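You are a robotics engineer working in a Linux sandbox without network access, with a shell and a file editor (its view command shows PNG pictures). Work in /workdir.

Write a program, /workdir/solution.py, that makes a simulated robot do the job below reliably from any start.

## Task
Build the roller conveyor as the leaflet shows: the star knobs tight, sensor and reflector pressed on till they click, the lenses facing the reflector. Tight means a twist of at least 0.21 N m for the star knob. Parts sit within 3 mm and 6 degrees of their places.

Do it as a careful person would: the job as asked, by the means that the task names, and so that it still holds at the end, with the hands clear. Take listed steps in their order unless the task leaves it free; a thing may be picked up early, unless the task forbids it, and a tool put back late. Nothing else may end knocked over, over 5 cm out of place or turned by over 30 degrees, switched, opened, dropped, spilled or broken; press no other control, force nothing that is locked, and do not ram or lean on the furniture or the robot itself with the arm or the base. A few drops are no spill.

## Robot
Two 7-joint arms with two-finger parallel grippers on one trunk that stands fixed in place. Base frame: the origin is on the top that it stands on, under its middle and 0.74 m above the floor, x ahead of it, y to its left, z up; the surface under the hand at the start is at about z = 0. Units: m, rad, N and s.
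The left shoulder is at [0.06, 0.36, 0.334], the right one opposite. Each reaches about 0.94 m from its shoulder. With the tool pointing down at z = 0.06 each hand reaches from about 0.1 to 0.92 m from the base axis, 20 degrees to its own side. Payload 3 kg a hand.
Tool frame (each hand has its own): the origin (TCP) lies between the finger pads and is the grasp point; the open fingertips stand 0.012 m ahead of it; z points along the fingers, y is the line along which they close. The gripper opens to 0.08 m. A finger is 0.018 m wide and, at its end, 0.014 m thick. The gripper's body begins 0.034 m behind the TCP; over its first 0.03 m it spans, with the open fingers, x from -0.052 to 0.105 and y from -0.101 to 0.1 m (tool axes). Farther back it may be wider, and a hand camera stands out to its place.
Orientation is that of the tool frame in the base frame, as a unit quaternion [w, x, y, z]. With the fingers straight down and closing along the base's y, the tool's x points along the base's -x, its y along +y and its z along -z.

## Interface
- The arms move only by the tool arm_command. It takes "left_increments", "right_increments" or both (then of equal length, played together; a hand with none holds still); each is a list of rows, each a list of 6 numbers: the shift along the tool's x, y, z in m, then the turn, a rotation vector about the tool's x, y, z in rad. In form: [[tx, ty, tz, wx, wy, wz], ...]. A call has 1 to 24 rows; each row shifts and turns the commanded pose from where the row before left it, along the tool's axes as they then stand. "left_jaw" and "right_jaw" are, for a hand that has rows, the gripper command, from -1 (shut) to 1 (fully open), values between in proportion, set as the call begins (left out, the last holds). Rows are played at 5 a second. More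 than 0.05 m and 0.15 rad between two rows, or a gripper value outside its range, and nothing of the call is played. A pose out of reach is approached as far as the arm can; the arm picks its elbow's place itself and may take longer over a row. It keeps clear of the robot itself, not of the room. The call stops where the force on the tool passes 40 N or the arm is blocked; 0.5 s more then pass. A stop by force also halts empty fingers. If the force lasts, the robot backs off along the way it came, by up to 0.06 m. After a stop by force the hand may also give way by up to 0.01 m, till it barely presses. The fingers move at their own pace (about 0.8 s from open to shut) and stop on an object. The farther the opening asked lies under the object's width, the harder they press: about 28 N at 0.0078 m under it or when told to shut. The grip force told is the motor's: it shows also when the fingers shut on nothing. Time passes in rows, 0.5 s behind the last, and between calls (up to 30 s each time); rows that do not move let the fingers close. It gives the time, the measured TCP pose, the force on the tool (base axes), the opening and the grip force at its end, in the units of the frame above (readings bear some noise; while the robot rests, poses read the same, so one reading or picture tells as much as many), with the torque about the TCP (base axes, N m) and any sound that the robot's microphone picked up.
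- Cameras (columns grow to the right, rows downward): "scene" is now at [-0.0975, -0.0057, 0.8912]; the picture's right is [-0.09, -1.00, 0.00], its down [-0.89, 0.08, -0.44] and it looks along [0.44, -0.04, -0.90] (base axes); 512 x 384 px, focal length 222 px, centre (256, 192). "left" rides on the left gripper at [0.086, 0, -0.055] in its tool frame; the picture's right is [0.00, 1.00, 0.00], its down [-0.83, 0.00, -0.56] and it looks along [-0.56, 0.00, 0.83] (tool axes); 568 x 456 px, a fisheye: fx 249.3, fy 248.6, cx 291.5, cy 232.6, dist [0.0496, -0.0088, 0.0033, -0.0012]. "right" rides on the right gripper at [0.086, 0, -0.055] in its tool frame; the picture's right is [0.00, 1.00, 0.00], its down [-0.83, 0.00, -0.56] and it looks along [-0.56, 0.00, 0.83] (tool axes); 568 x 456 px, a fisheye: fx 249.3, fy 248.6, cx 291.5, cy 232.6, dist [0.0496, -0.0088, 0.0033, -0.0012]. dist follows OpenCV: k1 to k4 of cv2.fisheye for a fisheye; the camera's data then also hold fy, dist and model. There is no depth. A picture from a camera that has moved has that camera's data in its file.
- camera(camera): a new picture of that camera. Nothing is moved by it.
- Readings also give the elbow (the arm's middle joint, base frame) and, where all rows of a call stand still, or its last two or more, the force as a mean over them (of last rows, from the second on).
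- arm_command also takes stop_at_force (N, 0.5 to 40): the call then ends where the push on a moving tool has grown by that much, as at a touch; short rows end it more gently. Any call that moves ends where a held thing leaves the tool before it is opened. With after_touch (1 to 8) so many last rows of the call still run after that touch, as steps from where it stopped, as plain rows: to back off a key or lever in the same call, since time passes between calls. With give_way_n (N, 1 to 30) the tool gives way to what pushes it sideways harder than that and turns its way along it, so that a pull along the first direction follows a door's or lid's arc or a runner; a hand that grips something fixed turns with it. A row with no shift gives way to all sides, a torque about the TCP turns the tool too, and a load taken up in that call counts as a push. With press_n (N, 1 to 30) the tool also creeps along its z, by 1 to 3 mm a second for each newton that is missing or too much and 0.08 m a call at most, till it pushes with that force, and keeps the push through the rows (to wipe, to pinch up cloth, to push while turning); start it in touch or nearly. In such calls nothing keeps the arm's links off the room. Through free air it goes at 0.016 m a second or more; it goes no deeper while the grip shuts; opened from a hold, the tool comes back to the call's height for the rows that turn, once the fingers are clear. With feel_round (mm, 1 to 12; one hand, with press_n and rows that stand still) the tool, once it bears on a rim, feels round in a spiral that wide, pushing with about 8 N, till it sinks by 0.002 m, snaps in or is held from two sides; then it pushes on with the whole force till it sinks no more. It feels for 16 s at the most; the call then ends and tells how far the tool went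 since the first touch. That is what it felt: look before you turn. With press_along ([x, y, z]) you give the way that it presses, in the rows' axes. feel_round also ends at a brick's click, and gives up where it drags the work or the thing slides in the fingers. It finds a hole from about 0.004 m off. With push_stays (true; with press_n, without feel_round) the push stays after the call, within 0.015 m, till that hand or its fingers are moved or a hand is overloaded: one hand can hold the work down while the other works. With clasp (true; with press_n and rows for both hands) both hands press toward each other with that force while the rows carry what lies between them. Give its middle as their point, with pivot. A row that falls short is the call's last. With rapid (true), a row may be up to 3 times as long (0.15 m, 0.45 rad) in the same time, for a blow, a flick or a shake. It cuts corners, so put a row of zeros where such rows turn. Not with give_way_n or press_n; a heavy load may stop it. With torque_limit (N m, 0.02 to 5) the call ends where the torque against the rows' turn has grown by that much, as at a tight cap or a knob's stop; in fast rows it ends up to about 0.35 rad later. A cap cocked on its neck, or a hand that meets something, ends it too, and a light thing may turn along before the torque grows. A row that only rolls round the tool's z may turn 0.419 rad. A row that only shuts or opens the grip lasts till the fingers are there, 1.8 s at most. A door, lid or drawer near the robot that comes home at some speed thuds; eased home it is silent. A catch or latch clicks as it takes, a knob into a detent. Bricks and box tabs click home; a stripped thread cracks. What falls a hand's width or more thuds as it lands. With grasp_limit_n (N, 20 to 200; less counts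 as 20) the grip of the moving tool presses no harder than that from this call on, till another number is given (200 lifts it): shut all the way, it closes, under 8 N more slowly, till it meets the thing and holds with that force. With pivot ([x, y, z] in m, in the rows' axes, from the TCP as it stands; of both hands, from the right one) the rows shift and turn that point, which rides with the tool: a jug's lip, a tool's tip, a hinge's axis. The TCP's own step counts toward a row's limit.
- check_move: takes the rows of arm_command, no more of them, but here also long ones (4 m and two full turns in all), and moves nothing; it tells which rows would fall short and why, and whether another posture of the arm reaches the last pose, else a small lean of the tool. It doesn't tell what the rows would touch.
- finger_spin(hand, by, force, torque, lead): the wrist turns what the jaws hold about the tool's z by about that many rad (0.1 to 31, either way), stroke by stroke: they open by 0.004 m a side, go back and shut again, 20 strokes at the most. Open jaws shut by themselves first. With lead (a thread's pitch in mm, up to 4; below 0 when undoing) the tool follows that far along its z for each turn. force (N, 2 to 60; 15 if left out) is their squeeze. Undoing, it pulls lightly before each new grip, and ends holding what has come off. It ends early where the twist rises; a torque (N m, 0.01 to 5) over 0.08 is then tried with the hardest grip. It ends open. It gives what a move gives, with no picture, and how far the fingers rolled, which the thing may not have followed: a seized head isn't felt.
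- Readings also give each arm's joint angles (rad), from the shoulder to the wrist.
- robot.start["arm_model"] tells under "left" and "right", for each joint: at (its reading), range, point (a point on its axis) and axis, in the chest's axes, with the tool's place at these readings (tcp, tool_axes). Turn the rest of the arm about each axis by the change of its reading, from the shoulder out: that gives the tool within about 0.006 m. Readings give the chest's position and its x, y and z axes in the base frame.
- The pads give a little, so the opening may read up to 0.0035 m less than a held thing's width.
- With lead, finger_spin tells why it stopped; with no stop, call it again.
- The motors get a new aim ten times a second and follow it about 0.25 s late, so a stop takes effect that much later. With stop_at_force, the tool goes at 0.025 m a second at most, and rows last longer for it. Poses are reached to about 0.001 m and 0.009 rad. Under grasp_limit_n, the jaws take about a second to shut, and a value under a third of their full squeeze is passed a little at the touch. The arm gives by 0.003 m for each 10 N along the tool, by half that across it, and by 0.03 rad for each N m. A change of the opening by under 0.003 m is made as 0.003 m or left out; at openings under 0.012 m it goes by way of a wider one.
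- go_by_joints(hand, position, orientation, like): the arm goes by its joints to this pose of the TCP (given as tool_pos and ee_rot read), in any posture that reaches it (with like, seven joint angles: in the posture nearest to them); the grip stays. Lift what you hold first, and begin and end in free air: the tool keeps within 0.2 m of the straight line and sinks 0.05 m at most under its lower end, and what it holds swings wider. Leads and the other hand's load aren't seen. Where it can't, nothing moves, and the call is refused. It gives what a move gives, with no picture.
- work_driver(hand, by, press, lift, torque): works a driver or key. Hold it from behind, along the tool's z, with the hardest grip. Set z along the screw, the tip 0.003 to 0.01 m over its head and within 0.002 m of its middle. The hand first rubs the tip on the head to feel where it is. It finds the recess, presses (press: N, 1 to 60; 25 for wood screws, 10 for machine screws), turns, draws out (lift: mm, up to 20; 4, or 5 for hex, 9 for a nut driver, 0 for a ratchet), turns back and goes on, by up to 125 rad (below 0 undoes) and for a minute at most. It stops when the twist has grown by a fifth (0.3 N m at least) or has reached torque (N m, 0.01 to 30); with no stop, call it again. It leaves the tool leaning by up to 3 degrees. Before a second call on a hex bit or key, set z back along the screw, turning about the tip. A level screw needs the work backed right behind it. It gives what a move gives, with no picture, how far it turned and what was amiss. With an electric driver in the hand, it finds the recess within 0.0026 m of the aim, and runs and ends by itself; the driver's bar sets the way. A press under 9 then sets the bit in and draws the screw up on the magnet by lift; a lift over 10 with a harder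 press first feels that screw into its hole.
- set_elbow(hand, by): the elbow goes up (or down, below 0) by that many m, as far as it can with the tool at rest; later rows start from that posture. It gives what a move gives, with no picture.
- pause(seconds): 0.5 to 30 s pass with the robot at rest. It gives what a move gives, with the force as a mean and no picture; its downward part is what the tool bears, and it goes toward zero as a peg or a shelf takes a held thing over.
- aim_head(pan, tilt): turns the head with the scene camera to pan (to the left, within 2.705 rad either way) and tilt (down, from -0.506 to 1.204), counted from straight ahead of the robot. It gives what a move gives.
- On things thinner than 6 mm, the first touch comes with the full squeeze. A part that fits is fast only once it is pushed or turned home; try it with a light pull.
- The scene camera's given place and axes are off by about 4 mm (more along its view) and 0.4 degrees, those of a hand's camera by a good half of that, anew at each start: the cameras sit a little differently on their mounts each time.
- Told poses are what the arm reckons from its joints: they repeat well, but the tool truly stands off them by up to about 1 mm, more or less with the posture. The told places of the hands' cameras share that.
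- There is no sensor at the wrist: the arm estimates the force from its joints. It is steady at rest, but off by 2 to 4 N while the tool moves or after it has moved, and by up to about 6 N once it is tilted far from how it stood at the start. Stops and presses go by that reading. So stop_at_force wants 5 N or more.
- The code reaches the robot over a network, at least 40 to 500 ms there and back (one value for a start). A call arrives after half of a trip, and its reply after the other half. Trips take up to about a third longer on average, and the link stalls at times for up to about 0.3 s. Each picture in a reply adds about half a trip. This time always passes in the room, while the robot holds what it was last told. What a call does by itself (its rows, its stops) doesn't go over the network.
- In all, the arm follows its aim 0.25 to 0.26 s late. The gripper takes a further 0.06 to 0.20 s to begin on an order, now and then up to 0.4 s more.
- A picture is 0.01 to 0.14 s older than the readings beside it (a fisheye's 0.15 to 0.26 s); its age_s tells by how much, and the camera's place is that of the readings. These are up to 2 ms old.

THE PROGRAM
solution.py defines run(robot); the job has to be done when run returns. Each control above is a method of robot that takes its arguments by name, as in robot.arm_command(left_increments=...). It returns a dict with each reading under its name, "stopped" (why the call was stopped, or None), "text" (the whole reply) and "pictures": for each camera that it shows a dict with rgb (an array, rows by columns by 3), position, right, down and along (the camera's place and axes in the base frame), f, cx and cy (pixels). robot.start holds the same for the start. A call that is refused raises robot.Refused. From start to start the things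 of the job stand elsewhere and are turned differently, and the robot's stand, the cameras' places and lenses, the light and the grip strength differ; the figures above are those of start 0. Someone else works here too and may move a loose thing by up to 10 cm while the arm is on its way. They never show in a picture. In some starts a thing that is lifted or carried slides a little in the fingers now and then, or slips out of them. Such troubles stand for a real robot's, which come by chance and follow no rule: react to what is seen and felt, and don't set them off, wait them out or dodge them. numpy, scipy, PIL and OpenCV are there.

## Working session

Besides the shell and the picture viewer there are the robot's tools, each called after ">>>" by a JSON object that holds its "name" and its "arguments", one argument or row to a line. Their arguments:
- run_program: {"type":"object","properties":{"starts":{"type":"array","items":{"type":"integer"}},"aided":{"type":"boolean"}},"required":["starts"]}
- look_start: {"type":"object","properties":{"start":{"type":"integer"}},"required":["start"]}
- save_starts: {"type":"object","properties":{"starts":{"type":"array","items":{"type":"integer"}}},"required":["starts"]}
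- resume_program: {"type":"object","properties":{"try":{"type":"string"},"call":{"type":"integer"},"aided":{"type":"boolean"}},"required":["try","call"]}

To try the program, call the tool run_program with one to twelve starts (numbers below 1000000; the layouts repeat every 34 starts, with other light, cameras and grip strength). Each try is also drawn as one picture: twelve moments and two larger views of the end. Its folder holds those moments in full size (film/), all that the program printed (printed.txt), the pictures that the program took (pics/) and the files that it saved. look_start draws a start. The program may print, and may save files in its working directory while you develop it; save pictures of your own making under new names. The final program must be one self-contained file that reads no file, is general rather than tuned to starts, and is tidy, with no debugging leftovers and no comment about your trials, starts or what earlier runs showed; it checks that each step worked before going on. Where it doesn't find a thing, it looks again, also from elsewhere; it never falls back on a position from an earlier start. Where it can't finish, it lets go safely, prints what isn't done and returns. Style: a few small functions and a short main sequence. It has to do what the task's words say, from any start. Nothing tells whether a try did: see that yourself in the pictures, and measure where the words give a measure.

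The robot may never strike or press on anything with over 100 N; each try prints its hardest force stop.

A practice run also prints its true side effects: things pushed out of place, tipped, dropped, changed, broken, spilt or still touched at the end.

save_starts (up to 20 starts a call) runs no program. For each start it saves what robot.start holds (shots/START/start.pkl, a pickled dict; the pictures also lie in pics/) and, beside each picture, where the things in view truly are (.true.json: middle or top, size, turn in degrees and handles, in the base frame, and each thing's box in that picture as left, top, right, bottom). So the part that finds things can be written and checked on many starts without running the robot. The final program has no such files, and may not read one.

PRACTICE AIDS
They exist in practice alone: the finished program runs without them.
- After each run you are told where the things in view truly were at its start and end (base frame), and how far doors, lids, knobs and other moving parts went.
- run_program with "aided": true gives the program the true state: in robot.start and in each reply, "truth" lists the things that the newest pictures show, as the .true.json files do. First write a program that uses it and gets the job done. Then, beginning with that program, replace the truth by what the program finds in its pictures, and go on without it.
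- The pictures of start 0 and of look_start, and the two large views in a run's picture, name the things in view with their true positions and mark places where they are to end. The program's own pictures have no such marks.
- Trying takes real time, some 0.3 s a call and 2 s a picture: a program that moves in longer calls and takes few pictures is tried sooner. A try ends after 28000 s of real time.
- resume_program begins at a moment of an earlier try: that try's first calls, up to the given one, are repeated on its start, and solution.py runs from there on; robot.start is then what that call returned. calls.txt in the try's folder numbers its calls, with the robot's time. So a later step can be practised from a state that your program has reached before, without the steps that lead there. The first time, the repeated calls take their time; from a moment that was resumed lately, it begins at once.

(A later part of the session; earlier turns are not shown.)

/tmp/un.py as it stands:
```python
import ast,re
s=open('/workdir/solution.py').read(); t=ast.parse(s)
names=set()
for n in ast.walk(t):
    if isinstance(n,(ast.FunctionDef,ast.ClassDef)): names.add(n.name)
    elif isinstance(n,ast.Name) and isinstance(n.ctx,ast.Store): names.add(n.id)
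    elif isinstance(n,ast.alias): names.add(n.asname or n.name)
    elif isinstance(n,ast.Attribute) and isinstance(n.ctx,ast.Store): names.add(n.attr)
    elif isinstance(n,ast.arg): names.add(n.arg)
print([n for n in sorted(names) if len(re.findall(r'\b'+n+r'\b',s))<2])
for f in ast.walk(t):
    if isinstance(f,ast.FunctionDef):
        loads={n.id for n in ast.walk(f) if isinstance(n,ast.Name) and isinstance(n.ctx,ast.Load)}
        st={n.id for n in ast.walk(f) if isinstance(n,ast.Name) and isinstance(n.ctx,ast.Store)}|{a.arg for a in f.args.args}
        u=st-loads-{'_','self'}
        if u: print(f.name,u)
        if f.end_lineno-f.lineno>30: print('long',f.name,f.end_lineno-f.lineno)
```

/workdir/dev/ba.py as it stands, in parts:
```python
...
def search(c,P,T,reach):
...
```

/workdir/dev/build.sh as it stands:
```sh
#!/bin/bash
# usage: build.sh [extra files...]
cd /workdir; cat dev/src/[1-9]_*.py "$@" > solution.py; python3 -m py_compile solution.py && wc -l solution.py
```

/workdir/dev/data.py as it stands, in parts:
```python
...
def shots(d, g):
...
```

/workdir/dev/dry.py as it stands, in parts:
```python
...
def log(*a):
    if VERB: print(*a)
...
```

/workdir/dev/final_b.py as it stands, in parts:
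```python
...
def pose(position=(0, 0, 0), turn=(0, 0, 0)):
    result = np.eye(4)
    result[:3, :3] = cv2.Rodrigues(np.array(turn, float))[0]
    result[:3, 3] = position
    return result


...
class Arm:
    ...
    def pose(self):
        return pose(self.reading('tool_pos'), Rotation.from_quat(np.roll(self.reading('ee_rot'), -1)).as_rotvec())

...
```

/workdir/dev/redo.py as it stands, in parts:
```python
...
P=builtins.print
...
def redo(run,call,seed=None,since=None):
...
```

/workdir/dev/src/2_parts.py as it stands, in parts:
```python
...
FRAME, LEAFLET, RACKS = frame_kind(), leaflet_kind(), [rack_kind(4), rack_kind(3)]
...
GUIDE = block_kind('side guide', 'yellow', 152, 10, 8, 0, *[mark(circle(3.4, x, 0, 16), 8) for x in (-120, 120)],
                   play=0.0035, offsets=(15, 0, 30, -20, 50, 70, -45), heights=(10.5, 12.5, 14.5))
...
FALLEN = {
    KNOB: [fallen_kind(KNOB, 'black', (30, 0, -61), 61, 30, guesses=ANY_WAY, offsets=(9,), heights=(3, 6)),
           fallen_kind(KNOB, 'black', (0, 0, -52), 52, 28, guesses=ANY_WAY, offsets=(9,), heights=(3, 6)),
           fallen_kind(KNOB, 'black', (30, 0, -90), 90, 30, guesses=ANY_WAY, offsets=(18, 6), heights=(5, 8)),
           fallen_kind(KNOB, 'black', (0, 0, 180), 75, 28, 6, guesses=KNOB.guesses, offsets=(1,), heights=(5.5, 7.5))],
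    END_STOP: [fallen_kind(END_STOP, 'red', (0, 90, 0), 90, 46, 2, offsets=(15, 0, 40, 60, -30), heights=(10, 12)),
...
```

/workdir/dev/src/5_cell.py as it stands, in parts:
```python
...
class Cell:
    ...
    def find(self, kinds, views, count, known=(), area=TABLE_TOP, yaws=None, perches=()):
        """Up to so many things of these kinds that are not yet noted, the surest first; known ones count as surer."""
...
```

```bash
cd /workdir; cat dev/redo.py; sed -n '/    def find/,/^    def [a-z_]*(self[^)]*):$/p' dev/src/5_cell.py | head -60; sed -n '/^def look_again/,/^def /p;/^def examine/,/^def /p' dev/src/[56]_*.py; grep -l "find side guide" runs/0[23][0-9]_*/log.txt | while read f; do n=$(grep -c "find side guide" $f); echo -n "$(dirname $f | sed 's/runs.//'):$n "; done
```

```text
"""exec me: offline cell from a run's snapshot. cell = redo(run, call)"""
import sys; sys.argv=['x','-']
exec(open('/workdir/dev/dry.py').read().split('for s in map(int')[0])
P=builtins.print
np.set_printoptions(precision=2,suppress=True,linewidth=200)
KINDS=[FRAME,LEAFLET,*RACKS,*STOCK,*sum(FALLEN.values(),[]),*HEADLONG.values()]
def redo(run,call,seed=None,since=None):
    global W
    snaps=pickle.load(open(f'/workdir/runs/{run}/snaps.pkl','rb')); s=snaps[max(k for k in snaps if k<=call)]
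    n=int(run.split('start')[1])%34; W=world(n); R=Fake(n); R.start['arm_model']=s['model']; c=Cell(R)
    for k,v in s['things']:
        t=Thing(KINDS[k],v['pose']); vars(t).update(v); c.things.append(t)
    c.frame,c.leaflet=[next(t for t in c.things if t.kind is k) for k in (FRAME,LEAFLET)]
    for a,v in zip(c.arms,s['arms']):
        vars(a).update(v); a.held=None if v['held'] is None else c.things[v['held']]
    if 'state' in s: R.st.update(s['state']); c.state=R.st
    else:
        for i,a in enumerate(c.arms):
            if a.parked: c.state=R.put(a,a.entries([a.aim])[0][0] if a.entries([a.aim]) else a.postures(a.aim)[0])
            elif seed is not None:
                aims=[snaps[k]['arms'][i]['aim'] for k in sorted(snaps) if since<k<=call]
                c.state=R.put(a,a.track(np.array([seed],float),line(aims,.02,.1))[0,-1])
    for a in c.arms: a.aim=a.pose
    return c
    def find(self, kinds, views, count, known=(), area=TABLE_TOP, yaws=None, perches=()):
        """Up to so many things of these kinds that are not yet noted, the surest first; known ones count as surer."""
        def free(thing, overlap):
            return gap(thing.solids, taken) > -overlap * (1 + thing.perched)

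        taken = self.solids(*[thing for thing in self.things if thing.kind in RACKS and 'roller' in kinds[0].name])
        if self.leaflet in self.things:
            taken = np.concatenate([taken, self.leaflet.pose @ shift(-8 * MM) @ LEAFLET.solids])
        hints, results, found = [(1.2, thing) for thing in known if thing.kind in kinds], [], []
        for kind in kinds:
            hints += self.hints(kind, views, 2 * count + 4, area, yaws)
            hints += self.hints(kind, views, 3, area, yaws, perches)
        for score, hint in hints:
            if hint.perched or free(hint, 9 * MM):
                thing, share = self.measured(hint, views)
                if not thing.perched or share > 0.47 and np.mean([self.shown(thing, view) for view in views]) > 0.55:
                    results.append((score + 2 * share - 0.2 * thing.perched, share, thing))
        for _, share, thing in sorted(results, key=lambda result: -result[0]):
            if share > 0.35 and len(found) < count and free(thing, 5 * MM):
                found.append(thing)
                taken = np.concatenate([taken, thing.solids])
        return found


def views_from(arm, poses):
    views = []
    for goal in poses:
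        arm.travel([goal])
        views.append(arm.look())
    return views


def calibrate(arm, views, frame):
    """Finds how the hand's camera sits on its mount from views of the frame, and corrects the views."""
    cameras = [inv(view.camera) for view in views]
    spread = np.array([6, 6, 0.3, 0.1, 0.1, 1.5, 2.5, 2.5, 2.5, 0.3, 0.3, 0.3]) * np.tile(np.repeat([MM, DEG], 3), 2)
    values, share = match(views, FRAME, lambda v: [inv(pose(v[6:9], v[9:])) @ camera @ frame @ pose(v[:3], v[3:6])
                                                   for camera in cameras], spread, NOTHING, (8, 6, 4, 3, 2, 1.5, 1.5))
    if share < 0.5:
        raise Trouble(f'the {arm.name} camera does not see the frame clearly')
    correction = pose(values[6:9], values[9:])
    arm.mount = arm.mount @ correction
    for view in views:
        view.camera = view.camera @ correction
    return frame @ pose(values[:3], values[3:6])


def find_leaflet(cell):
    arm = min(cell.arms, key=lambda arm: arm.parked)
    cell.use(arm)
    x, y = cell.frame.pose[:2, 3]
    for aside in (0, 0.15, -0.15):
        views = views_from(arm, [pointing_down(x + 0.09, y + aside, 0.37) @ turn(y=-0.25)])
        before, cell.things = cell.things, [thing for thing in cell.things if thing.fitted]
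        found = cell.find([LEAFLET], views, 1, (), (x + 0.095, x + 0.3, y - 0.3, y + 0.3), np.arange(-40, 41, 2) * DEG)
        cell.things = [thing for thing in before if not found or thing is not cell.leaflet] + found
        if found:
            cell.leaflet = found[0]
            return
    raise Trouble('the leaflet is not to be seen')
def look_again(cell, attempt):
    """Looks for the loose things anew, each time from another place; returns the views."""
    views = []
    for arm in sorted(cell.arms, key=lambda arm: arm.parked):
        cell.use(arm)
        views += overview(arm, VIEWPOINTS[attempt % len(VIEWPOINTS)])
    known = cell.settled()
    note_things(cell, views, FALLEN)
    for thing in cell.things:
        new = all(apart(thing.pose, old.pose) > 8 * MM for old in known)
        thing.unsure = not thing.fitted and (new or thing.kind.righting != 0)
    return views
# ---------------------------------------------------------------- taking parts and setting them down

HOVER = 0.06
TABLE_EDGES = boxes((0, 800, 580, 700, 0, 20), (0, 800, -700, -580, 0, 20))


def spread_fingers(kind):
def examine(cell, thing):
    """Looks closely how a part that has fallen lies now; returns it as it is found."""
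    part, point = next(kind for kind in STOCK if kind.name == thing.kind.name), thing.pose[:3, 3]
    sights = (3.1, 0.1), (2.3, 1), (-2.3, 1), (1, 1), (-1, 1)
    views = [*islice(filter(None, (look_at(cell, point, *sight) for sight in sights)), 3)]
    cell.things.remove(thing)
    kinds = [part, *FALLEN.get(part, [])]
    area = np.repeat(point[:2], 2) + np.array([-1, 1, -1, 1]) * (0.03 + part.half.max())
    known = [Thing(kind, cell.resting(kind, thing.pose)) for kind in kinds if not thing.perched]
    perches = PERCHES if gap(thing.solids, cell.solids(), 0.05) < 0.04 else ()
    for found in views and cell.find(kinds, views, 1, known, area, perches=perches):
        cell.things.append(found)
        return found
    raise Trouble(f'the fallen {part.name} is no longer where it was')


def views_round(cell, thing):
021_start16:1 021_start25:1 021_start5:1 021_start9:1 022_start27:1 022_start31:1 023_start10:1 023_start23:1 023_start27:2 023_start30:2 023_start31:1 023_start7:3 025_start10:1 025_start23:1 025_start27:2 025_start30:3 026_start34:1 026_start35:2 026_start36:1 026_start37:1 026_start38:1 026_start40:1 026_start42:3 026_start43:1 026_start45:2 026_start46:3 027_start0:1 028_start0:1 028_start34:1 028_start68:1 029_start102:2 029_start47:1 029_start48:1 029_start49:3 029_start50:1 029_start51:1 029_start52:4 029_start53:4 029_start54:1 029_start55:2 029_start56:2 029_start74:2 030_start35:2 030_start46:1 030_start49:4 030_start52:3 030_start55:3 031_start10:2 031_start21:1 031_start25:2 031_start3:2 031_start31:2 031_start8:2 032_start10:3 032_start21:11 032_start25:4 032_start31:5 032_start34:7 032_start36:5 032_start6:6 032_start8:6 033_start107:1 033_start109:1 033_start112:1 033_start125:2 033_start126:1 033_start127:1 033_start128:1 033_start129:1 033_start130:2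 033_start131:1 033_start132:1 033_start133:1 034_start136:1 034_start137:7 034_start138:2 034_start139:2 034_start140:1 034_start142:1 034_start144:2 034_start145:1 034_start150:1 034_start151:1 034_start154:1 034_start156:3 035_start125:10 035_start126:10 035_start127:12 035_start128:9 035_start129:13 035_start130:25 036_start125:9 036_start126:10 036_start127:9 036_start128:9 036_start129:23 036_start131:9 037_start126:6 037_start128:8 037_start131:11 037_start132:7 037_start133:5 037_start136:8 038_start137:1 038_start156:1 038_start181:1 038_start182:1 038_start183:1 038_start186:4 038_start187:1 038_start189:1 038_start191:1 038_start192:3 038_start202:1 038_start203:2 
```

```bash
cd /workdir; dev/build.sh; sed -n '/^def note_things/,/^def /p' dev/src/5_cell.py; sed -n '/^def shots/,/^def /p' dev/data.py
cat > /tmp/gt.py <<'E'
import re, sys, pickle
RUN = sys.argv[1]
exec(open('/workdir/dev/redo.py').read())
sys.path.insert(0, '/workdir/dev'); import data
views = data.shots('/workdir/runs/' + RUN, globals())
views = views[0] if isinstance(views, tuple) else views
for l in open(f'/workdir/runs/{RUN}/log.txt'):
    m = re.search(r'#(\d+)\] find side guide \[([\d, ]+)\] \[(.+)\]', l)
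    if not m: continue
    call, ns = int(m[1]), [int(x) for x in m[2].split(',')]
    try: c = redo(RUN, max(call, 60))
    except Exception as e: continue
    n = 2 - sum(t.fitted and t.kind is GUIDE for t in c.things)
    c.things = [t for t in c.things if t.fitted or t.kind in (FRAME, LEAFLET, *RACKS)]
    r = c.find([GUIDE] + FALLEN[GUIDE], [views[k] for k in ns], n)
    P(RUN, call, ns, [(t.kind.righting, (t.pose[:3, 3] * 1000).round().tolist()) for t in r], flush=True)
E
nproc; for r in 038_start186 038_start192 038_start203 038_start181 038_start182 034_start138 034_start139 034_start144 034_start156 033_start125 033_start130 033_start131; do echo $r; done | OMP_NUM_THREADS=1 timeout 400 xargs -P 4 -n 1 python3 /tmp/gt.py 2>&1 | cut -c1-200 | tail -40
```

```text
1875 solution.py
def note_things(cell, views, stances):
    """Finds the leaflet, the racks and the parts that are not yet fitted, upright or in one of their other stances."""
    find_leaflet(cell)
    known = cell.settled()
    cell.things = [thing for thing in cell.things if thing.fitted or thing is cell.leaflet]
    for kind in [*RACKS, *STOCK]:
        if cell.lacking(kind):
            cell.things += cell.find([kind, *stances.get(kind, [])], views, cell.lacking(kind), known)
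    for rack in [thing for thing in cell.things if thing.kind in RACKS]:
        align_with_slots(cell, rack)


def survey(cell):
def shots(d, g):
    import cv2, os
    S=pickle.load(open(d+'/shots.pkl','rb')); st=pickle.load(open(d+'/state.pkl','rb')); V=[]
    files=sorted((f for f in glob.glob(d+'/pics/*.png') if not os.path.basename(f).startswith('000')),key=lambda f:int(os.path.basename(f).split('_')[0]))[-len(S):]
    for s,f in zip(S,files):
        p=s['pic']
        if 'rgb' in p: p['rgb']=cv2.imdecode(p['rgb'],1)
        else: p['rgb']=cv2.imread(f)[:,:,::-1].copy()
        v=g['View'](p,(s['tool'] if st['mounts'][0][0,3]>.05 else g['told_camera'](p))@st['mounts'][s['name']=='right'],s['tool']@np.concatenate([g['finger_boxes'](s['width']),g['HAND']]))
        v.fits=s['fits']; v.tool=s['tool']; v.truth=s.get('truth'); V.append(v)
    return V,st
2
038_start181 45 [0, 1, 5, 6] [(0, [167.0, 145.0, 8.0]), (0, [279.0, 169.0, 8.0])]
038_start192 45 [0, 1, 5, 6] [(0, [179.0, 69.0, 8.0]), (0, [275.0, 43.0, 8.0])]
038_start192 211 [56, 57, 58, 59] [(0, [179.0, 69.0, 8.0]), (0, [275.0, 43.0, 8.0])]
038_start192 227 [61, 62, 63] [(0, [179.0, 69.0, 8.0]), (0, [275.0, 43.0, 8.0])]
038_start203 43 [0, 1, 5, 6] [(0, [172.0, -20.0, 8.0]), (0, [239.0, 57.0, 8.0])]
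038_start203 134 [32, 33, 34, 35] [(0, [172.0, -20.0, 8.0]), (0, [239.0, 57.0, 8.0])]
038_start186 45 [0, 1, 5, 6] [(0, [165.0, 55.0, 8.0]), (0, [238.0, 92.0, 8.0])]
038_start186 226 [56, 57, 58, 59] [(0, [165.0, 55.0, 8.0]), (0, [238.0, 92.0, 8.0])]
038_start186 260 [66, 67, 68] [(0, [165.0, 55.0, 8.0]), (0, [238.0, 92.0, 8.0])]
038_start182 45 [0, 1, 5, 6] [(0, [177.0, -31.0, 8.0]), (0, [248.0, -28.0, 8.0])]
034_start139 45 [0, 1, 5, 6] [(0, [189.0, 27.0, 8.0]), (0, [266.0, 26.0, 8.0])]
034_start139 218 [55, 56, 57, 58] [(0, [189.0, 27.0, 8.0]), (0, [266.0, 26.0, 8.0])]
034_start138 43 [0, 1, 5, 6] [(0, [205.0, 85.0, 8.0]), (0, [260.0, 77.0, 8.0])]
034_start138 247 [59, 60, 61, 62] [(0, [205.0, 85.0, 8.0]), (0, [260.0, 77.0, 8.0])]
034_start144 43 [0, 1, 5, 6] [(0, [191.0, 95.0, 8.0]), (0, [261.0, 47.0, 8.0])]
034_start144 206 [55, 56, 57, 58] [(0, [191.0, 95.0, 8.0]), (0, [261.0, 47.0, 8.0])]
034_start156 45 [0, 1, 5, 6] [(0, [195.0, 76.0, 8.0]), (0, [271.0, 20.0, 8.0])]
034_start156 191 [44, 45, 46, 47] [(0, [195.0, 76.0, 8.0]), (0, [271.0, 20.0, 8.0])]
034_start156 226 [52, 53, 54, 55] [(0, [195.0, 76.0, 8.0]), (0, [271.0, 20.0, 8.0])]
033_start130 45 [0, 1, 5, 6] [(0, [192.0, 104.0, 8.0]), (0, [256.0, 68.0, 8.0])]
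033_start130 73 [13, 14, 15, 16] [(0, [192.0, 104.0, 8.0]), (0, [256.0, 68.0, 8.0])]
033_start125 43 [0, 1, 5, 6] [(0, [199.0, 96.0, 8.0]), (0, [258.0, 69.0, 8.0])]
033_start125 136 [29, 30, 31, 32] [(0, [199.0, 96.0, 8.0]), (0, [258.0, 69.0, 8.0])]
033_start131 45 [0, 1, 5, 6] [(0, [204.0, 84.0, 8.0]), (0, [284.0, 69.0, 8.0])]
```

```bash
cd /workdir; dev/build.sh; python3 /tmp/un.py; awk 'length>120' solution.py; grep -n "truth\|open(\|pickle\|traceback" solution.py; cp solution.py dev/final_c.py; cp -r dev/src dev/src_bak14; md5sum solution.py
```

```text
1875 solution.py
[]
long choose 33
1649:def roll_open(arm, centre, start, end):
1667:        roll_open(arm, raised(centre, PITCH * max(THREAD_TURNS - turned, 0)), end, start)
1680:    roll_open(arm, centre, end, end - LOBE * round(end / LOBE))
876edbec651737ef79724bc595fb5a80  solution.py
```

>>> {"name": "run_program", "arguments": {
  "starts": [432,433,434,435,436,437,438,439,440,441,442,443]
}}

```text
start 432: the program ran to its end; ended at 1632 s after 868 calls; force stops 0; side effects: none; picture: runs/048_start432/film.png
truly, at the start (base frame, m): drive roller middle [0.494, 0.373, 0.02], turned -90.0 degrees; steel roller middle [0.448, 0.373, 0.02], turned -90.0 degrees; steel roller middle [0.54, 0.373, 0.02], turned -90.0 degrees; steel roller middle [0.586, 0.373, 0.02], turned -90.0 degrees; steel roller middle [0.439, -0.279, 0.02], turned -89.0 degrees; steel roller middle [0.485, -0.278, 0.02], turned -89.0 degrees; steel roller middle [0.531, -0.277, 0.02], turned -89.0 degrees; side guide middle [0.206, 0.107, 0.008], turned -89.0 degrees; side guide middle [0.28, 0.069, 0.008], turned -93.0 degrees; end stop middle [0.167, -0.207, 0.023], turned 16.0 degrees; star knob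 middle [0.185, 0.328, 0.012], turned -66.0 degrees; star knob middle [0.291, -0.168, 0.012], turned -73.0 degrees; star knob middle [0.363, 0.314, 0.012], turned -109.0 degrees; star knob middle [0.289, -0.275, 0.012], turned -55.0 degrees; light sensor middle [0.233, -0.31, 0.018], turned -80.0 degrees; reflector middle [0.289, 0.366, 0.018], turned -70.0 degrees
truly, at the end (base frame, m): drive roller middle [0.407, 0.213, 0.052], turned 0.0 degrees; steel roller middle [0.407, 0.165, 0.052], turned 180.0 degrees; steel roller middle [0.407, 0.117, 0.052], turned 0.0 degrees; steel roller middle [0.406, 0.069, 0.052], turned -180.0 degrees; steel roller middle [0.408, 0.021, 0.052], turned 0.0 degrees; steel roller middle [0.407, -0.027, 0.052], turned -180.0 degrees; steel roller middle [0.408, -0.075, 0.052], turned -180.0 degrees; side guide middle [0.483, 0.07, 0.068], turned -90.0 degrees; side guide middle [0.331, 0.068, 0.068], turned 90.0 degrees; end stop middle [0.407, -0.135, 0.059], turned 90.0 degrees; star knob middle [0.331, -0.051, 0.087], turned 134.0 degrees; star knob middle [0.331, 0.189, 0.087], turned -152.0 degrees; star knob middle [0.483, 0.189, 0.087], turned 77.0 degrees; star knob middle [0.483, -0.051, 0.087], turned -96.0 degrees; light sensor middle [0.483, -0.103, 0.078], turned -90.0 degrees; reflector middle [0.331, -0.103, 0.078], turned -90.0 degrees
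steel roller 1: the left hand was held up: stopped in row 4 (left hand): the held thing left the tool; the commanded pose is now the measured one
steel roller 6: the right hand was held up: stopped in row 4 (right hand): the held thing left the tool; the commanded pose is now the measured one
star knob 1: the star knob is no longer where it was
light sensor: the left hand was held up: stopped (left hand): the held thing left the tool; the commanded pose is now the measured one

start 433: the program ran to its end; ended at 1210 s after 692 calls; force stops 0; side effects: none; picture: runs/048_start433/film.png
truly, at the start (base frame, m): drive roller middle [0.441, 0.396, 0.02], turned -75.0 degrees; steel roller middle [0.397, 0.384, 0.02], turned -75.0 degrees; steel roller middle [0.485, 0.408, 0.02], turned -75.0 degrees; steel roller middle [0.53, 0.42, 0.02], turned -75.0 degrees; steel roller middle [0.42, -0.334, 0.02], turned -62.0 degrees; steel roller middle [0.461, -0.312, 0.02], turned -62.0 degrees; steel roller middle [0.502, -0.291, 0.02], turned -62.0 degrees; side guide middle [0.193, 0.097, 0.008], turned -88.0 degrees; side guide middle [0.252, 0.021, 0.008], turned -89.0 degrees; end stop middle [0.165, -0.226, 0.023], turned 36.0 degrees; star knob middle [0.17, 0.291, 0.012], turned -109.0 degrees; star knob middle [0.291, -0.179, 0.012], turned -115.0 degrees; star knob middle [0.301, 0.315, 0.012], turned -65.0 degrees; star knob middle [0.269, -0.233, 0.012], turned -99.0 degrees; light sensor middle [0.293, -0.301, 0.018], turned -109.0 degrees; reflector middle [0.229, 0.293, 0.018], turned -66.0 degrees
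truly, at the end (base frame, m): drive roller middle [0.407, 0.213, 0.052], turned -180.0 degrees; steel roller middle [0.407, 0.166, 0.052], turned -180.0 degrees; steel roller middle [0.407, 0.117, 0.052], turned 0.0 degrees; steel roller middle [0.407, 0.069, 0.052], turned 0.0 degrees; steel roller middle [0.407, -0.075, 0.052], turned 0.0 degrees; steel roller middle [0.407, -0.026, 0.052], turned -180.0 degrees; steel roller middle [0.408, 0.022, 0.052], turned -180.0 degrees; side guide middle [0.484, 0.069, 0.068], turned -90.0 degrees; side guide middle [0.331, 0.07, 0.068], turned -90.0 degrees; end stop middle [0.407, -0.135, 0.059], turned 90.0 degrees; star knob middle [0.331, -0.051, 0.087], turned -162.0 degrees; star knob middle [0.483, -0.051, 0.087], turned 15.0 degrees; star knob middle [0.331, 0.189, 0.087], turned -174.0 degrees; star knob middle [0.483, 0.189, 0.087], turned -43.0 degrees; light sensor middle [0.483, -0.103, 0.078], turned -90.0 degrees; reflector middle [0.331, -0.103, 0.078], turned -90.0 degrees

start 434: the program ran to its end; ended at 1551 s after 815 calls; force stops 0; side effects: none; picture: runs/048_start434/film.png
truly, at the start (base frame, m): drive roller middle [0.428, 0.427, 0.02], turned -113.0 degrees; steel roller middle [0.385, 0.445, 0.02], turned -113.0 degrees; steel roller middle [0.47, 0.409, 0.02], turned -113.0 degrees; steel roller middle [0.512, 0.391, 0.02], turned -113.0 degrees; steel roller middle [0.348, -0.329, 0.02], turned -83.0 degrees; steel roller middle [0.394, -0.323, 0.02], turned -83.0 degrees; steel roller middle [0.439, -0.317, 0.02], turned -83.0 degrees; side guide middle [0.163, 0.014, 0.008], turned -79.0 degrees; side guide middle [0.249, 0.019, 0.008], turned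 -98.0 degrees; end stop middle [0.165, -0.231, 0.023], turned -5.0 degrees; star knob middle [0.233, 0.296, 0.012], turned -91.0 degrees; star knob middle [0.382, -0.165, 0.012], turned -98.0 degrees; star knob middle [0.236, 0.228, 0.012], turned -84.0 degrees; star knob middle [0.286, -0.286, 0.012], turned -81.0 degrees; light sensor middle [0.228, -0.207, 0.018], turned -76.0 degrees; reflector middle [0.235, 0.341, 0.018], turned -120.0 degrees
truly, at the end (base frame, m): drive roller middle [0.408, 0.213, 0.052], turned -180.0 degrees; steel roller middle [0.406, 0.165, 0.052], turned 0.0 degrees; steel roller middle [0.407, 0.069, 0.052], turned -180.0 degrees; steel roller middle [0.407, 0.117, 0.052], turned 0.0 degrees; steel roller middle [0.407, -0.075, 0.052], turned 0.0 degrees; steel roller middle [0.408, -0.027, 0.052], turned 0.0 degrees; steel roller middle [0.408, 0.021, 0.052], turned 0.0 degrees; side guide middle [0.331, 0.07, 0.068], turned -90.0 degrees; side guide middle [0.483, 0.068, 0.068], turned 90.0 degrees; end stop middle [0.408, -0.135, 0.059], turned 90.0 degrees; star knob middle [0.483, -0.051, 0.087], turned 55.0 degrees; star knob middle [0.331, -0.051, 0.087], turned 135.0 degrees; star knob middle [0.331, 0.189, 0.087], turned -153.0 degrees; star knob middle [0.483, 0.189, 0.087], turned 19.0 degrees; light sensor middle [0.483, -0.103, 0.078], turned -90.0 degrees; reflector middle [0.331, -0.103, 0.078], turned -90.0 degrees
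steel roller 1: the steel roller does not sit in its place
near side guide: the side guide is no longer where it was
near side guide: the right hand was held up: stopped in row 4 (right hand): the held thing left the tool; the commanded pose is now the measured one

start 435: the program ran to its end; ended at 1196 s after 694 calls; force stops 0; side effects: none; picture: runs/048_start435/film.png
truly, at the start (base frame, m): drive roller middle [0.513, 0.295, 0.02], turned -96.0 degrees; steel roller middle [0.468, 0.3, 0.02], turned -96.0 degrees; steel roller middle [0.559, 0.29, 0.02], turned -96.0 degrees; steel roller middle [0.605, 0.285, 0.02], turned -96.0 degrees; steel roller middle [0.423, -0.402, 0.02], turned -91.0 degrees; steel roller middle [0.469, -0.402, 0.02], turned -91.0 degrees; steel roller middle [0.515, -0.403, 0.02], turned -91.0 degrees; side guide middle [0.204, -0.008, 0.008], turned -92.0 degrees; side guide middle [0.264, -0.057, 0.008], turned -89.0 degrees; end stop middle [0.228, -0.376, 0.023], turned 4.0 degrees; star knob middle [0.384, 0.251, 0.012], turned -112.0 degrees; star knob middle [0.358, -0.302, 0.012], turned -69.0 degrees; star knob middle [0.365, 0.155, 0.012], turned -113.0 degrees; star knob middle [0.203, -0.245, 0.012], turned -72.0 degrees; light sensor middle [0.183, -0.384, 0.018], turned -113.0 degrees; reflector middle [0.159, 0.172, 0.018], turned -98.0 degrees
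truly, at the end (base frame, m): drive roller middle [0.407, 0.113, 0.052], turned -180.0 degrees; steel roller middle [0.408, 0.065, 0.052], turned -180.0 degrees; steel roller middle [0.408, 0.017, 0.052], turned -180.0 degrees; steel roller middle [0.408, -0.031, 0.052], turned 180.0 degrees; steel roller middle [0.407, -0.079, 0.052], turned -180.0 degrees; steel roller middle [0.407, -0.127, 0.052], turned 180.0 degrees; steel roller middle [0.408, -0.175, 0.052], turned 0.0 degrees; side guide middle [0.482, -0.031, 0.068], turned 90.0 degrees; side guide middle [0.331, -0.032, 0.068], turned -90.0 degrees; end stop middle [0.408, -0.234, 0.059], turned -90.0 degrees; star knob middle [0.483, 0.089, 0.087], turned -99.0 degrees; star knob middle [0.483, -0.151, 0.087], turned -102.0 degrees; star knob middle [0.331, -0.151, 0.087], turned -43.0 degrees; star knob middle [0.331, 0.089, 0.087], turned 25.0 degrees; light sensor middle [0.483, -0.203, 0.078], turned -90.0 degrees; reflector middle [0.331, -0.203, 0.078], turned -90.0 degrees

start 436: the program ran to its end; ended at 1050 s after 666 calls; force stops 0; side effects: none; picture: runs/048_start436/film.png
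truly, at the start (base frame, m): drive roller middle [0.42, 0.385, 0.02], turned -116.0 degrees; steel roller middle [0.379, 0.406, 0.02], turned -116.0 degrees; steel roller middle [0.461, 0.365, 0.02], turned -116.0 degrees; steel roller middle [0.502, 0.345, 0.02], turned -116.0 degrees; steel roller middle [0.472, -0.315, 0.02], turned -74.0 degrees; steel roller middle [0.516, -0.302, 0.02], turned -74.0 degrees; steel roller middle [0.56, -0.29, 0.02], turned -74.0 degrees; side guide middle [0.192, 0.104, 0.008], turned -96.0 degrees; side guide middle [0.256, 0.069, 0.008], turned -92.0 degrees; end stop middle [0.226, -0.282, 0.023], turned -11.0 degrees; star knob middle [0.291, 0.315, 0.012], turned -116.0 degrees; star knob middle [0.275, -0.17, 0.012], turned -58.0 degrees; star knob middle [0.264, 0.255, 0.012], turned -80.0 degrees; star knob middle [0.362, -0.214, 0.012], turned -63.0 degrees; light sensor middle [0.158, -0.236, 0.018], turned -54.0 degrees; reflector middle [0.255, 0.444, 0.018], turned -106.0 degrees
truly, at the end (base frame, m): drive roller middle [0.407, 0.213, 0.052], turned -180.0 degrees; steel roller middle [0.408, 0.165, 0.052], turned 0.0 degrees; steel roller middle [0.407, 0.069, 0.052], turned 0.0 degrees; steel roller middle [0.407, 0.117, 0.052], turned 0.0 degrees; steel roller middle [0.407, -0.027, 0.052], turned -180.0 degrees; steel roller middle [0.407, 0.021, 0.052], turned 0.0 degrees; steel roller middle [0.407, -0.075, 0.052], turned 0.0 degrees; side guide middle [0.483, 0.069, 0.068], turned -90.0 degrees; side guide middle [0.331, 0.07, 0.068], turned -90.0 degrees; end stop middle [0.408, -0.135, 0.059], turned 90.0 degrees; star knob middle [0.331, -0.051, 0.087], turned 141.0 degrees; star knob middle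 [0.483, 0.189, 0.087], turned 81.0 degrees; star knob middle [0.483, -0.051, 0.087], turned -93.0 degrees; star knob middle [0.331, 0.189, 0.087], turned -155.0 degrees; light sensor middle [0.483, -0.103, 0.078], turned -90.0 degrees; reflector middle [0.331, -0.103, 0.078], turned -90.0 degrees

start 437: the program ran to its end; ended at 1247 s after 653 calls; force stops 0; side effects: none; picture: runs/048_start437/film.png
truly, at the start (base frame, m): drive roller middle [0.508, 0.383, 0.02], turned -78.0 degrees; steel roller middle [0.463, 0.374, 0.02], turned -78.0 degrees; steel roller middle [0.553, 0.393, 0.02], turned -78.0 degrees; steel roller middle [0.598, 0.403, 0.02], turned -78.0 degrees; steel roller middle [0.369, -0.255, 0.02], turned -98.0 degrees; steel roller middle [0.415, -0.261, 0.02], turned -98.0 degrees; steel roller middle [0.46, -0.267, 0.02], turned -98.0 degrees; side guide middle [0.204, 0.084, 0.008], turned -83.0 degrees; side guide middle [0.284, 0.069, 0.008], turned -95.0 degrees; end stop middle [0.123, -0.172, 0.023], turned -15.0 degrees; star knob middle [0.377, 0.318, 0.012], turned -86.0 degrees; star knob middle [0.382, -0.038, 0.012], turned -58.0 degrees; star knob middle [0.327, 0.291, 0.012], turned -118.0 degrees; star knob middle [0.208, -0.211, 0.012], turned -89.0 degrees; light sensor middle [0.287, -0.3, 0.018], turned -101.0 degrees; reflector middle [0.297, 0.375, 0.018], turned -110.0 degrees
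truly, at the end (base frame, m): drive roller middle [0.407, 0.213, 0.052], turned 0.0 degrees; steel roller middle [0.407, 0.165, 0.052], turned 0.0 degrees; steel roller middle [0.408, 0.117, 0.052], turned 180.0 degrees; steel roller middle [0.408, 0.069, 0.052], turned 0.0 degrees; steel roller middle [0.408, -0.075, 0.052], turned 0.0 degrees; steel roller middle [0.408, 0.021, 0.052], turned -180.0 degrees; steel roller middle [0.407, -0.027, 0.052], turned -180.0 degrees; side guide middle [0.483, 0.069, 0.068], turned -90.0 degrees; side guide middle [0.331, 0.07, 0.068], turned -90.0 degrees; end stop middle [0.408, -0.135, 0.059], turned 90.0 degrees; star knob middle [0.483, -0.051, 0.087], turned -49.0 degrees; star knob middle [0.483, 0.189, 0.087], turned 86.0 degrees; star knob middle [0.331, -0.051, 0.087], turned 82.0 degrees; star knob middle [0.331, 0.189, 0.087], turned 28.0 degrees; light sensor middle [0.483, -0.103, 0.078], turned -90.0 degrees; reflector middle [0.331, -0.103, 0.078], turned -90.0 degrees

start 438: the program ran to its end; ended at 2006 s after 941 calls; force stops 0; side effects: none; picture: runs/048_start438/film.png
truly, at the start (base frame, m): drive roller middle [0.417, 0.4, 0.02], turned -73.0 degrees; steel roller middle [0.373, 0.387, 0.02], turned -73.0 degrees; steel roller middle [0.461, 0.414, 0.02], turned -73.0 degrees; steel roller middle [0.505, 0.427, 0.02], turned -73.0 degrees; steel roller middle [0.419, -0.265, 0.02], turned -91.0 degrees; steel roller middle [0.465, -0.266, 0.02], turned -91.0 degrees; steel roller middle [0.511, -0.267, 0.02], turned -91.0 degrees; side guide middle [0.211, 0.15, 0.008], turned -86.0 degrees; side guide middle [0.274, 0.035, 0.008], turned -92.0 degrees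; end stop middle [0.17, -0.189, 0.023], turned 1.0 degrees; star knob middle [0.157, 0.292, 0.012], turned -108.0 degrees; star knob middle [0.22, -0.103, 0.012], turned -67.0 degrees; star knob middle [0.347, 0.259, 0.012], turned -107.0 degrees; star knob middle [0.309, -0.293, 0.012], turned -61.0 degrees; light sensor middle [0.211, -0.218, 0.018], turned -97.0 degrees; reflector middle [0.223, 0.34, 0.018], turned -106.0 degrees
truly, at the end (base frame, m): drive roller middle [0.407, 0.213, 0.052], turned 180.0 degrees; steel roller middle [0.407, 0.165, 0.052], turned -180.0 degrees; steel roller middle [0.407, 0.117, 0.052], turned 0.0 degrees; steel roller middle [0.407, 0.069, 0.052], turned -180.0 degrees; steel roller middle [0.407, 0.021, 0.052], turned 180.0 degrees; steel roller middle [0.408, -0.027, 0.052], turned -180.0 degrees; steel roller middle [0.408, -0.075, 0.052], turned -180.0 degrees; side guide middle [0.33, 0.069, 0.068], turned -90.0 degrees; side guide middle [0.483, 0.069, 0.068], turned 90.0 degrees; end stop middle [0.408, -0.135, 0.059], turned -90.0 degrees; star knob middle [0.331, -0.051, 0.087], turned 142.0 degrees; star knob middle [0.483, 0.189, 0.087], turned -120.0 degrees; star knob middle [0.483, -0.051, 0.087], turned -44.0 degrees; star knob middle [0.331, 0.189, 0.087], turned -32.0 degrees; light sensor middle [0.483, -0.103, 0.078], turned -90.0 degrees; reflector middle [0.331, -0.103, 0.078], turned -90.0 degrees
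steel roller 6: the right hand was held up: stopped in row 4 (right hand): the held thing left the tool; the commanded pose is now the measured one
far side guide: the right hand was held up: stopped in row 4 (right hand): the held thing left the tool; the commanded pose is now the measured one
far side guide: the right hand was held up: stopped in row 4 (right hand): the held thing left the tool; the commanded pose is now the measured one
star knob 3: the star knob is no longer where it was

start 439: the program ran to its end; ended at 1438 s after 768 calls; force stops 0; side effects: none; picture: runs/048_start439/film.png
truly, at the start (base frame, m): drive roller middle [0.404, 0.376, 0.02], turned -80.0 degrees; steel roller middle [0.358, 0.369, 0.02], turned -80.0 degrees; steel roller middle [0.449, 0.384, 0.02], turned -80.0 degrees; steel roller middle [0.494, 0.392, 0.02], turned -80.0 degrees; steel roller middle [0.5, -0.275, 0.02], turned -105.0 degrees; steel roller middle [0.545, -0.287, 0.02], turned -105.0 degrees; steel roller middle [0.589, -0.298, 0.02], turned -105.0 degrees; side guide middle [0.19, -0.02, 0.008], turned -92.0 degrees; side guide middle [0.282, 0.017, 0.008], turned -94.0 degrees; end stop middle [0.237, -0.27, 0.023], turned 9.0 degrees; star knob middle [0.169, 0.306, 0.012], turned -128.0 degrees; star knob middle [0.29, -0.175, 0.012], turned -77.0 degrees; star knob middle [0.241, 0.286, 0.012], turned -57.0 degrees; star knob middle [0.299, -0.272, 0.012], turned -103.0 degrees; light sensor middle [0.341, -0.197, 0.018], turned -100.0 degrees; reflector middle [0.262, 0.399, 0.018], turned -57.0 degrees
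truly, at the end (base frame, m): drive roller middle [0.407, 0.213, 0.052], turned -180.0 degrees; steel roller middle [0.408, 0.069, 0.052], turned 180.0 degrees; steel roller middle [0.407, 0.165, 0.052], turned 0.0 degrees; steel roller middle [0.408, 0.117, 0.052], turned 180.0 degrees; steel roller middle [0.408, 0.022, 0.052], turned -180.0 degrees; steel roller middle [0.407, -0.026, 0.052], turned 0.0 degrees; steel roller middle [0.407, -0.075, 0.052], turned -180.0 degrees; side guide middle [0.483, 0.069, 0.068], turned 90.0 degrees; side guide middle [0.331, 0.068, 0.068], turned -90.0 degrees; end stop middle [0.407, -0.135, 0.059], turned 90.0 degrees; star knob middle [0.331, -0.051, 0.087], turned -95.0 degrees; star knob middle [0.483, -0.051, 0.087], turned -169.0 degrees; star knob middle [0.331, 0.189, 0.087], turned 148.0 degrees; star knob middle [0.483, 0.189, 0.087], turned -107.0 degrees; light sensor middle [0.483, -0.103, 0.078], turned -90.0 degrees; reflector middle [0.331, -0.103, 0.078], turned -90.0 degrees
steel roller 5: the right hand was held up: stopped in row 4 (right hand): the held thing left the tool; the commanded pose is now the measured one
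star knob 3: the star knob is no longer where it was

start 440: the program ran to its end; ended at 1153 s after 657 calls; force stops 0; side effects: none; picture: runs/048_start440/film.png
truly, at the start (base frame, m): drive roller middle [0.48, 0.306, 0.02], turned -120.0 degrees; steel roller middle [0.44, 0.329, 0.02], turned -120.0 degrees; steel roller middle [0.52, 0.284, 0.02], turned -120.0 degrees; steel roller middle [0.56, 0.261, 0.02], turned -120.0 degrees; steel roller middle [0.393, -0.392, 0.02], turned -70.0 degrees; steel roller middle [0.437, -0.376, 0.02], turned -70.0 degrees; steel roller middle [0.48, -0.36, 0.02], turned -70.0 degrees; side guide middle [0.198, -0.029, 0.008], turned -89.0 degrees; side guide middle [0.261, -0.084, 0.008], turned -84.0 degrees; end stop middle [0.234, -0.328, 0.023], turned 4.0 degrees; star knob middle [0.231, 0.226, 0.012], turned -75.0 degrees; star knob middle [0.152, -0.169, 0.012], turned -97.0 degrees; star knob middle [0.297, 0.19, 0.012], turned -106.0 degrees; star knob middle [0.318, -0.301, 0.012], turned -83.0 degrees; light sensor middle [0.293, -0.39, 0.018], turned -75.0 degrees; reflector middle [0.16, 0.226, 0.018], turned -105.0 degrees
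truly, at the end (base frame, m): drive roller middle [0.407, 0.113, 0.052], turned -180.0 degrees; steel roller middle [0.407, 0.065, 0.052], turned -180.0 degrees; steel roller middle [0.408, -0.031, 0.052], turned 0.0 degrees; steel roller middle [0.407, 0.017, 0.052], turned 180.0 degrees; steel roller middle [0.407, -0.175, 0.052], turned 180.0 degrees; steel roller middle [0.408, -0.127, 0.052], turned 0.0 degrees; steel roller middle [0.407, -0.079, 0.052], turned -180.0 degrees; side guide middle [0.483, -0.031, 0.068], turned 90.0 degrees; side guide middle [0.331, -0.032, 0.068], turned 90.0 degrees; end stop middle [0.407, -0.235, 0.059], turned 90.0 degrees; star knob middle [0.331, 0.089, 0.087], turned 149.0 degrees; star knob middle [0.483, 0.089, 0.087], turned 18.0 degrees; star knob middle [0.483, -0.151, 0.087], turned 138.0 degrees; star knob middle [0.331, -0.151, 0.087], turned 136.0 degrees; light sensor middle [0.483, -0.203, 0.078], turned -90.0 degrees; reflector middle [0.331, -0.203, 0.078], turned -90.0 degrees

start 441: the program ran to its end; ended at 1073 s after 638 calls; force stops 0; side effects: none; picture: runs/048_start441/film.png
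truly, at the start (base frame, m): drive roller middle [0.403, 0.415, 0.02], turned -87.0 degrees; steel roller middle [0.357, 0.413, 0.02], turned -87.0 degrees; steel roller middle [0.449, 0.418, 0.02], turned -87.0 degrees; steel roller middle [0.495, 0.42, 0.02], turned -87.0 degrees; steel roller middle [0.428, -0.316, 0.02], turned -68.0 degrees; steel roller middle [0.471, -0.299, 0.02], turned -68.0 degrees; steel roller middle [0.514, -0.282, 0.02], turned -68.0 degrees; side guide middle [0.172, -0.02, 0.008], turned -97.0 degrees; side guide middle [0.239, 0.057, 0.008], turned -95.0 degrees; end stop middle [0.235, -0.203, 0.023], turned -6.0 degrees; star knob middle [0.298, 0.315, 0.012], turned -72.0 degrees; star knob middle [0.288, -0.184, 0.012], turned -112.0 degrees; star knob middle [0.23, 0.248, 0.012], turned -80.0 degrees; star knob middle [0.283, -0.281, 0.012], turned -75.0 degrees; light sensor middle [0.328, -0.274, 0.018], turned -96.0 degrees; reflector middle [0.279, 0.433, 0.018], turned -114.0 degrees
truly, at the end (base frame, m): drive roller middle [0.407, 0.213, 0.052], turned 180.0 degrees; steel roller middle [0.407, 0.165, 0.052], turned 0.0 degrees; steel roller middle [0.407, 0.117, 0.052], turned -180.0 degrees; steel roller middle [0.407, 0.069, 0.052], turned -180.0 degrees; steel roller middle [0.407, -0.075, 0.052], turned 0.0 degrees; steel roller middle [0.408, -0.027, 0.052], turned 0.0 degrees; steel roller middle [0.408, 0.021, 0.052], turned -180.0 degrees; side guide middle [0.331, 0.07, 0.068], turned 90.0 degrees; side guide middle [0.484, 0.069, 0.068], turned 90.0 degrees; end stop middle [0.408, -0.135, 0.059], turned 90.0 degrees; star knob middle [0.331, -0.051, 0.087], turned 19.0 degrees; star knob middle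 [0.483, 0.189, 0.087], turned 28.0 degrees; star knob middle [0.331, 0.189, 0.087], turned 148.0 degrees; star knob middle [0.483, -0.051, 0.087], turned -100.0 degrees; light sensor middle [0.483, -0.103, 0.078], turned -90.0 degrees; reflector middle [0.331, -0.103, 0.078], turned -90.0 degrees

start 442: the program ran to its end; ended at 1442 s after 831 calls; force stops 0; side effects: none; picture: runs/048_start442/film.png
truly, at the start (base frame, m): drive roller middle [0.452, 0.284, 0.02], turned -62.0 degrees; steel roller middle [0.412, 0.262, 0.02], turned -62.0 degrees; steel roller middle [0.493, 0.306, 0.02], turned -62.0 degrees; steel roller middle [0.533, 0.328, 0.02], turned -62.0 degrees; steel roller middle [0.436, -0.38, 0.02], turned -90.0 degrees; steel roller middle [0.482, -0.38, 0.02], turned -90.0 degrees; steel roller middle [0.528, -0.38, 0.02], turned -90.0 degrees; side guide middle [0.165, 0.005, 0.008], turned -86.0 degrees; side guide middle [0.237, -0.037, 0.008], turned -83.0 degrees; end stop middle [0.207, -0.309, 0.023], turned 12.0 degrees; star knob middle [0.314, 0.236, 0.012], turned -71.0 degrees; star knob middle [0.33, -0.26, 0.011], turned -60.0 degrees; star knob middle [0.315, 0.163, 0.012], turned -60.0 degrees; star knob middle [0.282, -0.39, 0.012], turned -113.0 degrees; light sensor middle [0.333, -0.354, 0.018], turned -112.0 degrees; reflector middle [0.176, 0.26, 0.018], turned -100.0 degrees
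truly, at the end (base frame, m): drive roller middle [0.407, 0.113, 0.052], turned -180.0 degrees; steel roller middle [0.407, 0.065, 0.052], turned 0.0 degrees; steel roller middle [0.407, 0.017, 0.052], turned -180.0 degrees; steel roller middle [0.407, -0.031, 0.052], turned 0.0 degrees; steel roller middle [0.408, -0.079, 0.052], turned 0.0 degrees; steel roller middle [0.407, -0.127, 0.052], turned -180.0 degrees; steel roller middle [0.407, -0.175, 0.052], turned 180.0 degrees; side guide middle [0.331, -0.031, 0.068], turned 90.0 degrees; side guide middle [0.484, -0.031, 0.068], turned 90.0 degrees; end stop middle [0.407, -0.234, 0.059], turned 90.0 degrees; star knob middle [0.483, 0.089, 0.087], turned -154.0 degrees; star knob middle [0.331, 0.089, 0.087], turned 24.0 degrees; star knob middle [0.331, -0.151, 0.087], turned 139.0 degrees; star knob middle [0.483, -0.151, 0.087], turned 21.0 degrees; light sensor middle [0.483, -0.203, 0.078], turned -90.0 degrees; reflector middle [0.331, -0.203, 0.078], turned -89.0 degrees
star knob 1: the right hand was held up: stopped in row 4 (right hand): the held thing left the tool; the commanded pose is now the measured one

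start 443: the program ran to its end; ended at 1713 s after 818 calls; force stops 0; side effects: none; picture: runs/048_start443/film.png
truly, at the start (base frame, m): drive roller middle [0.429, 0.39, 0.02], turned -81.0 degrees; steel roller middle [0.384, 0.383, 0.02], turned -81.0 degrees; steel roller middle [0.475, 0.397, 0.02], turned -81.0 degrees; steel roller middle [0.52, 0.405, 0.02], turned -81.0 degrees; steel roller middle [0.345, -0.266, 0.02], turned -96.0 degrees; steel roller middle [0.39, -0.27, 0.02], turned -96.0 degrees; steel roller middle [0.436, -0.275, 0.02], turned -96.0 degrees; side guide middle [0.198, 0.117, 0.008], turned -85.0 degrees; side guide middle [0.265, 0.042, 0.008], turned -91.0 degrees; end stop middle [0.12, -0.177, 0.023], turned -15.0 degrees; star knob middle [0.234, 0.355, 0.012], turned -80.0 degrees; star knob middle [0.212, -0.1, 0.012], turned -79.0 degrees; star knob middle [0.349, 0.266, 0.012], turned -100.0 degrees; star knob middle [0.224, -0.162, 0.012], turned -56.0 degrees; light sensor middle [0.192, -0.267, 0.018], turned -126.0 degrees; reflector middle [0.306, 0.388, 0.018], turned -80.0 degrees
truly, at the end (base frame, m): drive roller middle [0.407, 0.213, 0.052], turned 180.0 degrees; steel roller middle [0.407, 0.165, 0.052], turned -180.0 degrees; steel roller middle [0.407, 0.117, 0.052], turned 180.0 degrees; steel roller middle [0.407, 0.069, 0.052], turned 0.0 degrees; steel roller middle [0.407, -0.075, 0.052], turned 0.0 degrees; steel roller middle [0.407, -0.027, 0.052], turned 0.0 degrees; steel roller middle [0.407, 0.021, 0.052], turned 0.0 degrees; side guide middle [0.483, 0.069, 0.068], turned -90.0 degrees; side guide middle [0.331, 0.068, 0.068], turned 90.0 degrees;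 end stop middle [0.407, -0.136, 0.059], turned 90.0 degrees; star knob middle [0.331, -0.051, 0.087], turned 13.0 degrees; star knob middle [0.483, 0.189, 0.087], turned 74.0 degrees; star knob middle [0.483, -0.051, 0.087], turned -165.0 degrees; star knob middle [0.331, 0.189, 0.087], turned -153.0 degrees; light sensor middle [0.483, -0.103, 0.078], turned -90.0 degrees; reflector middle [0.331, -0.103, 0.078], turned -89.0 degrees
near side guide: the side guide is no longer where it was
```

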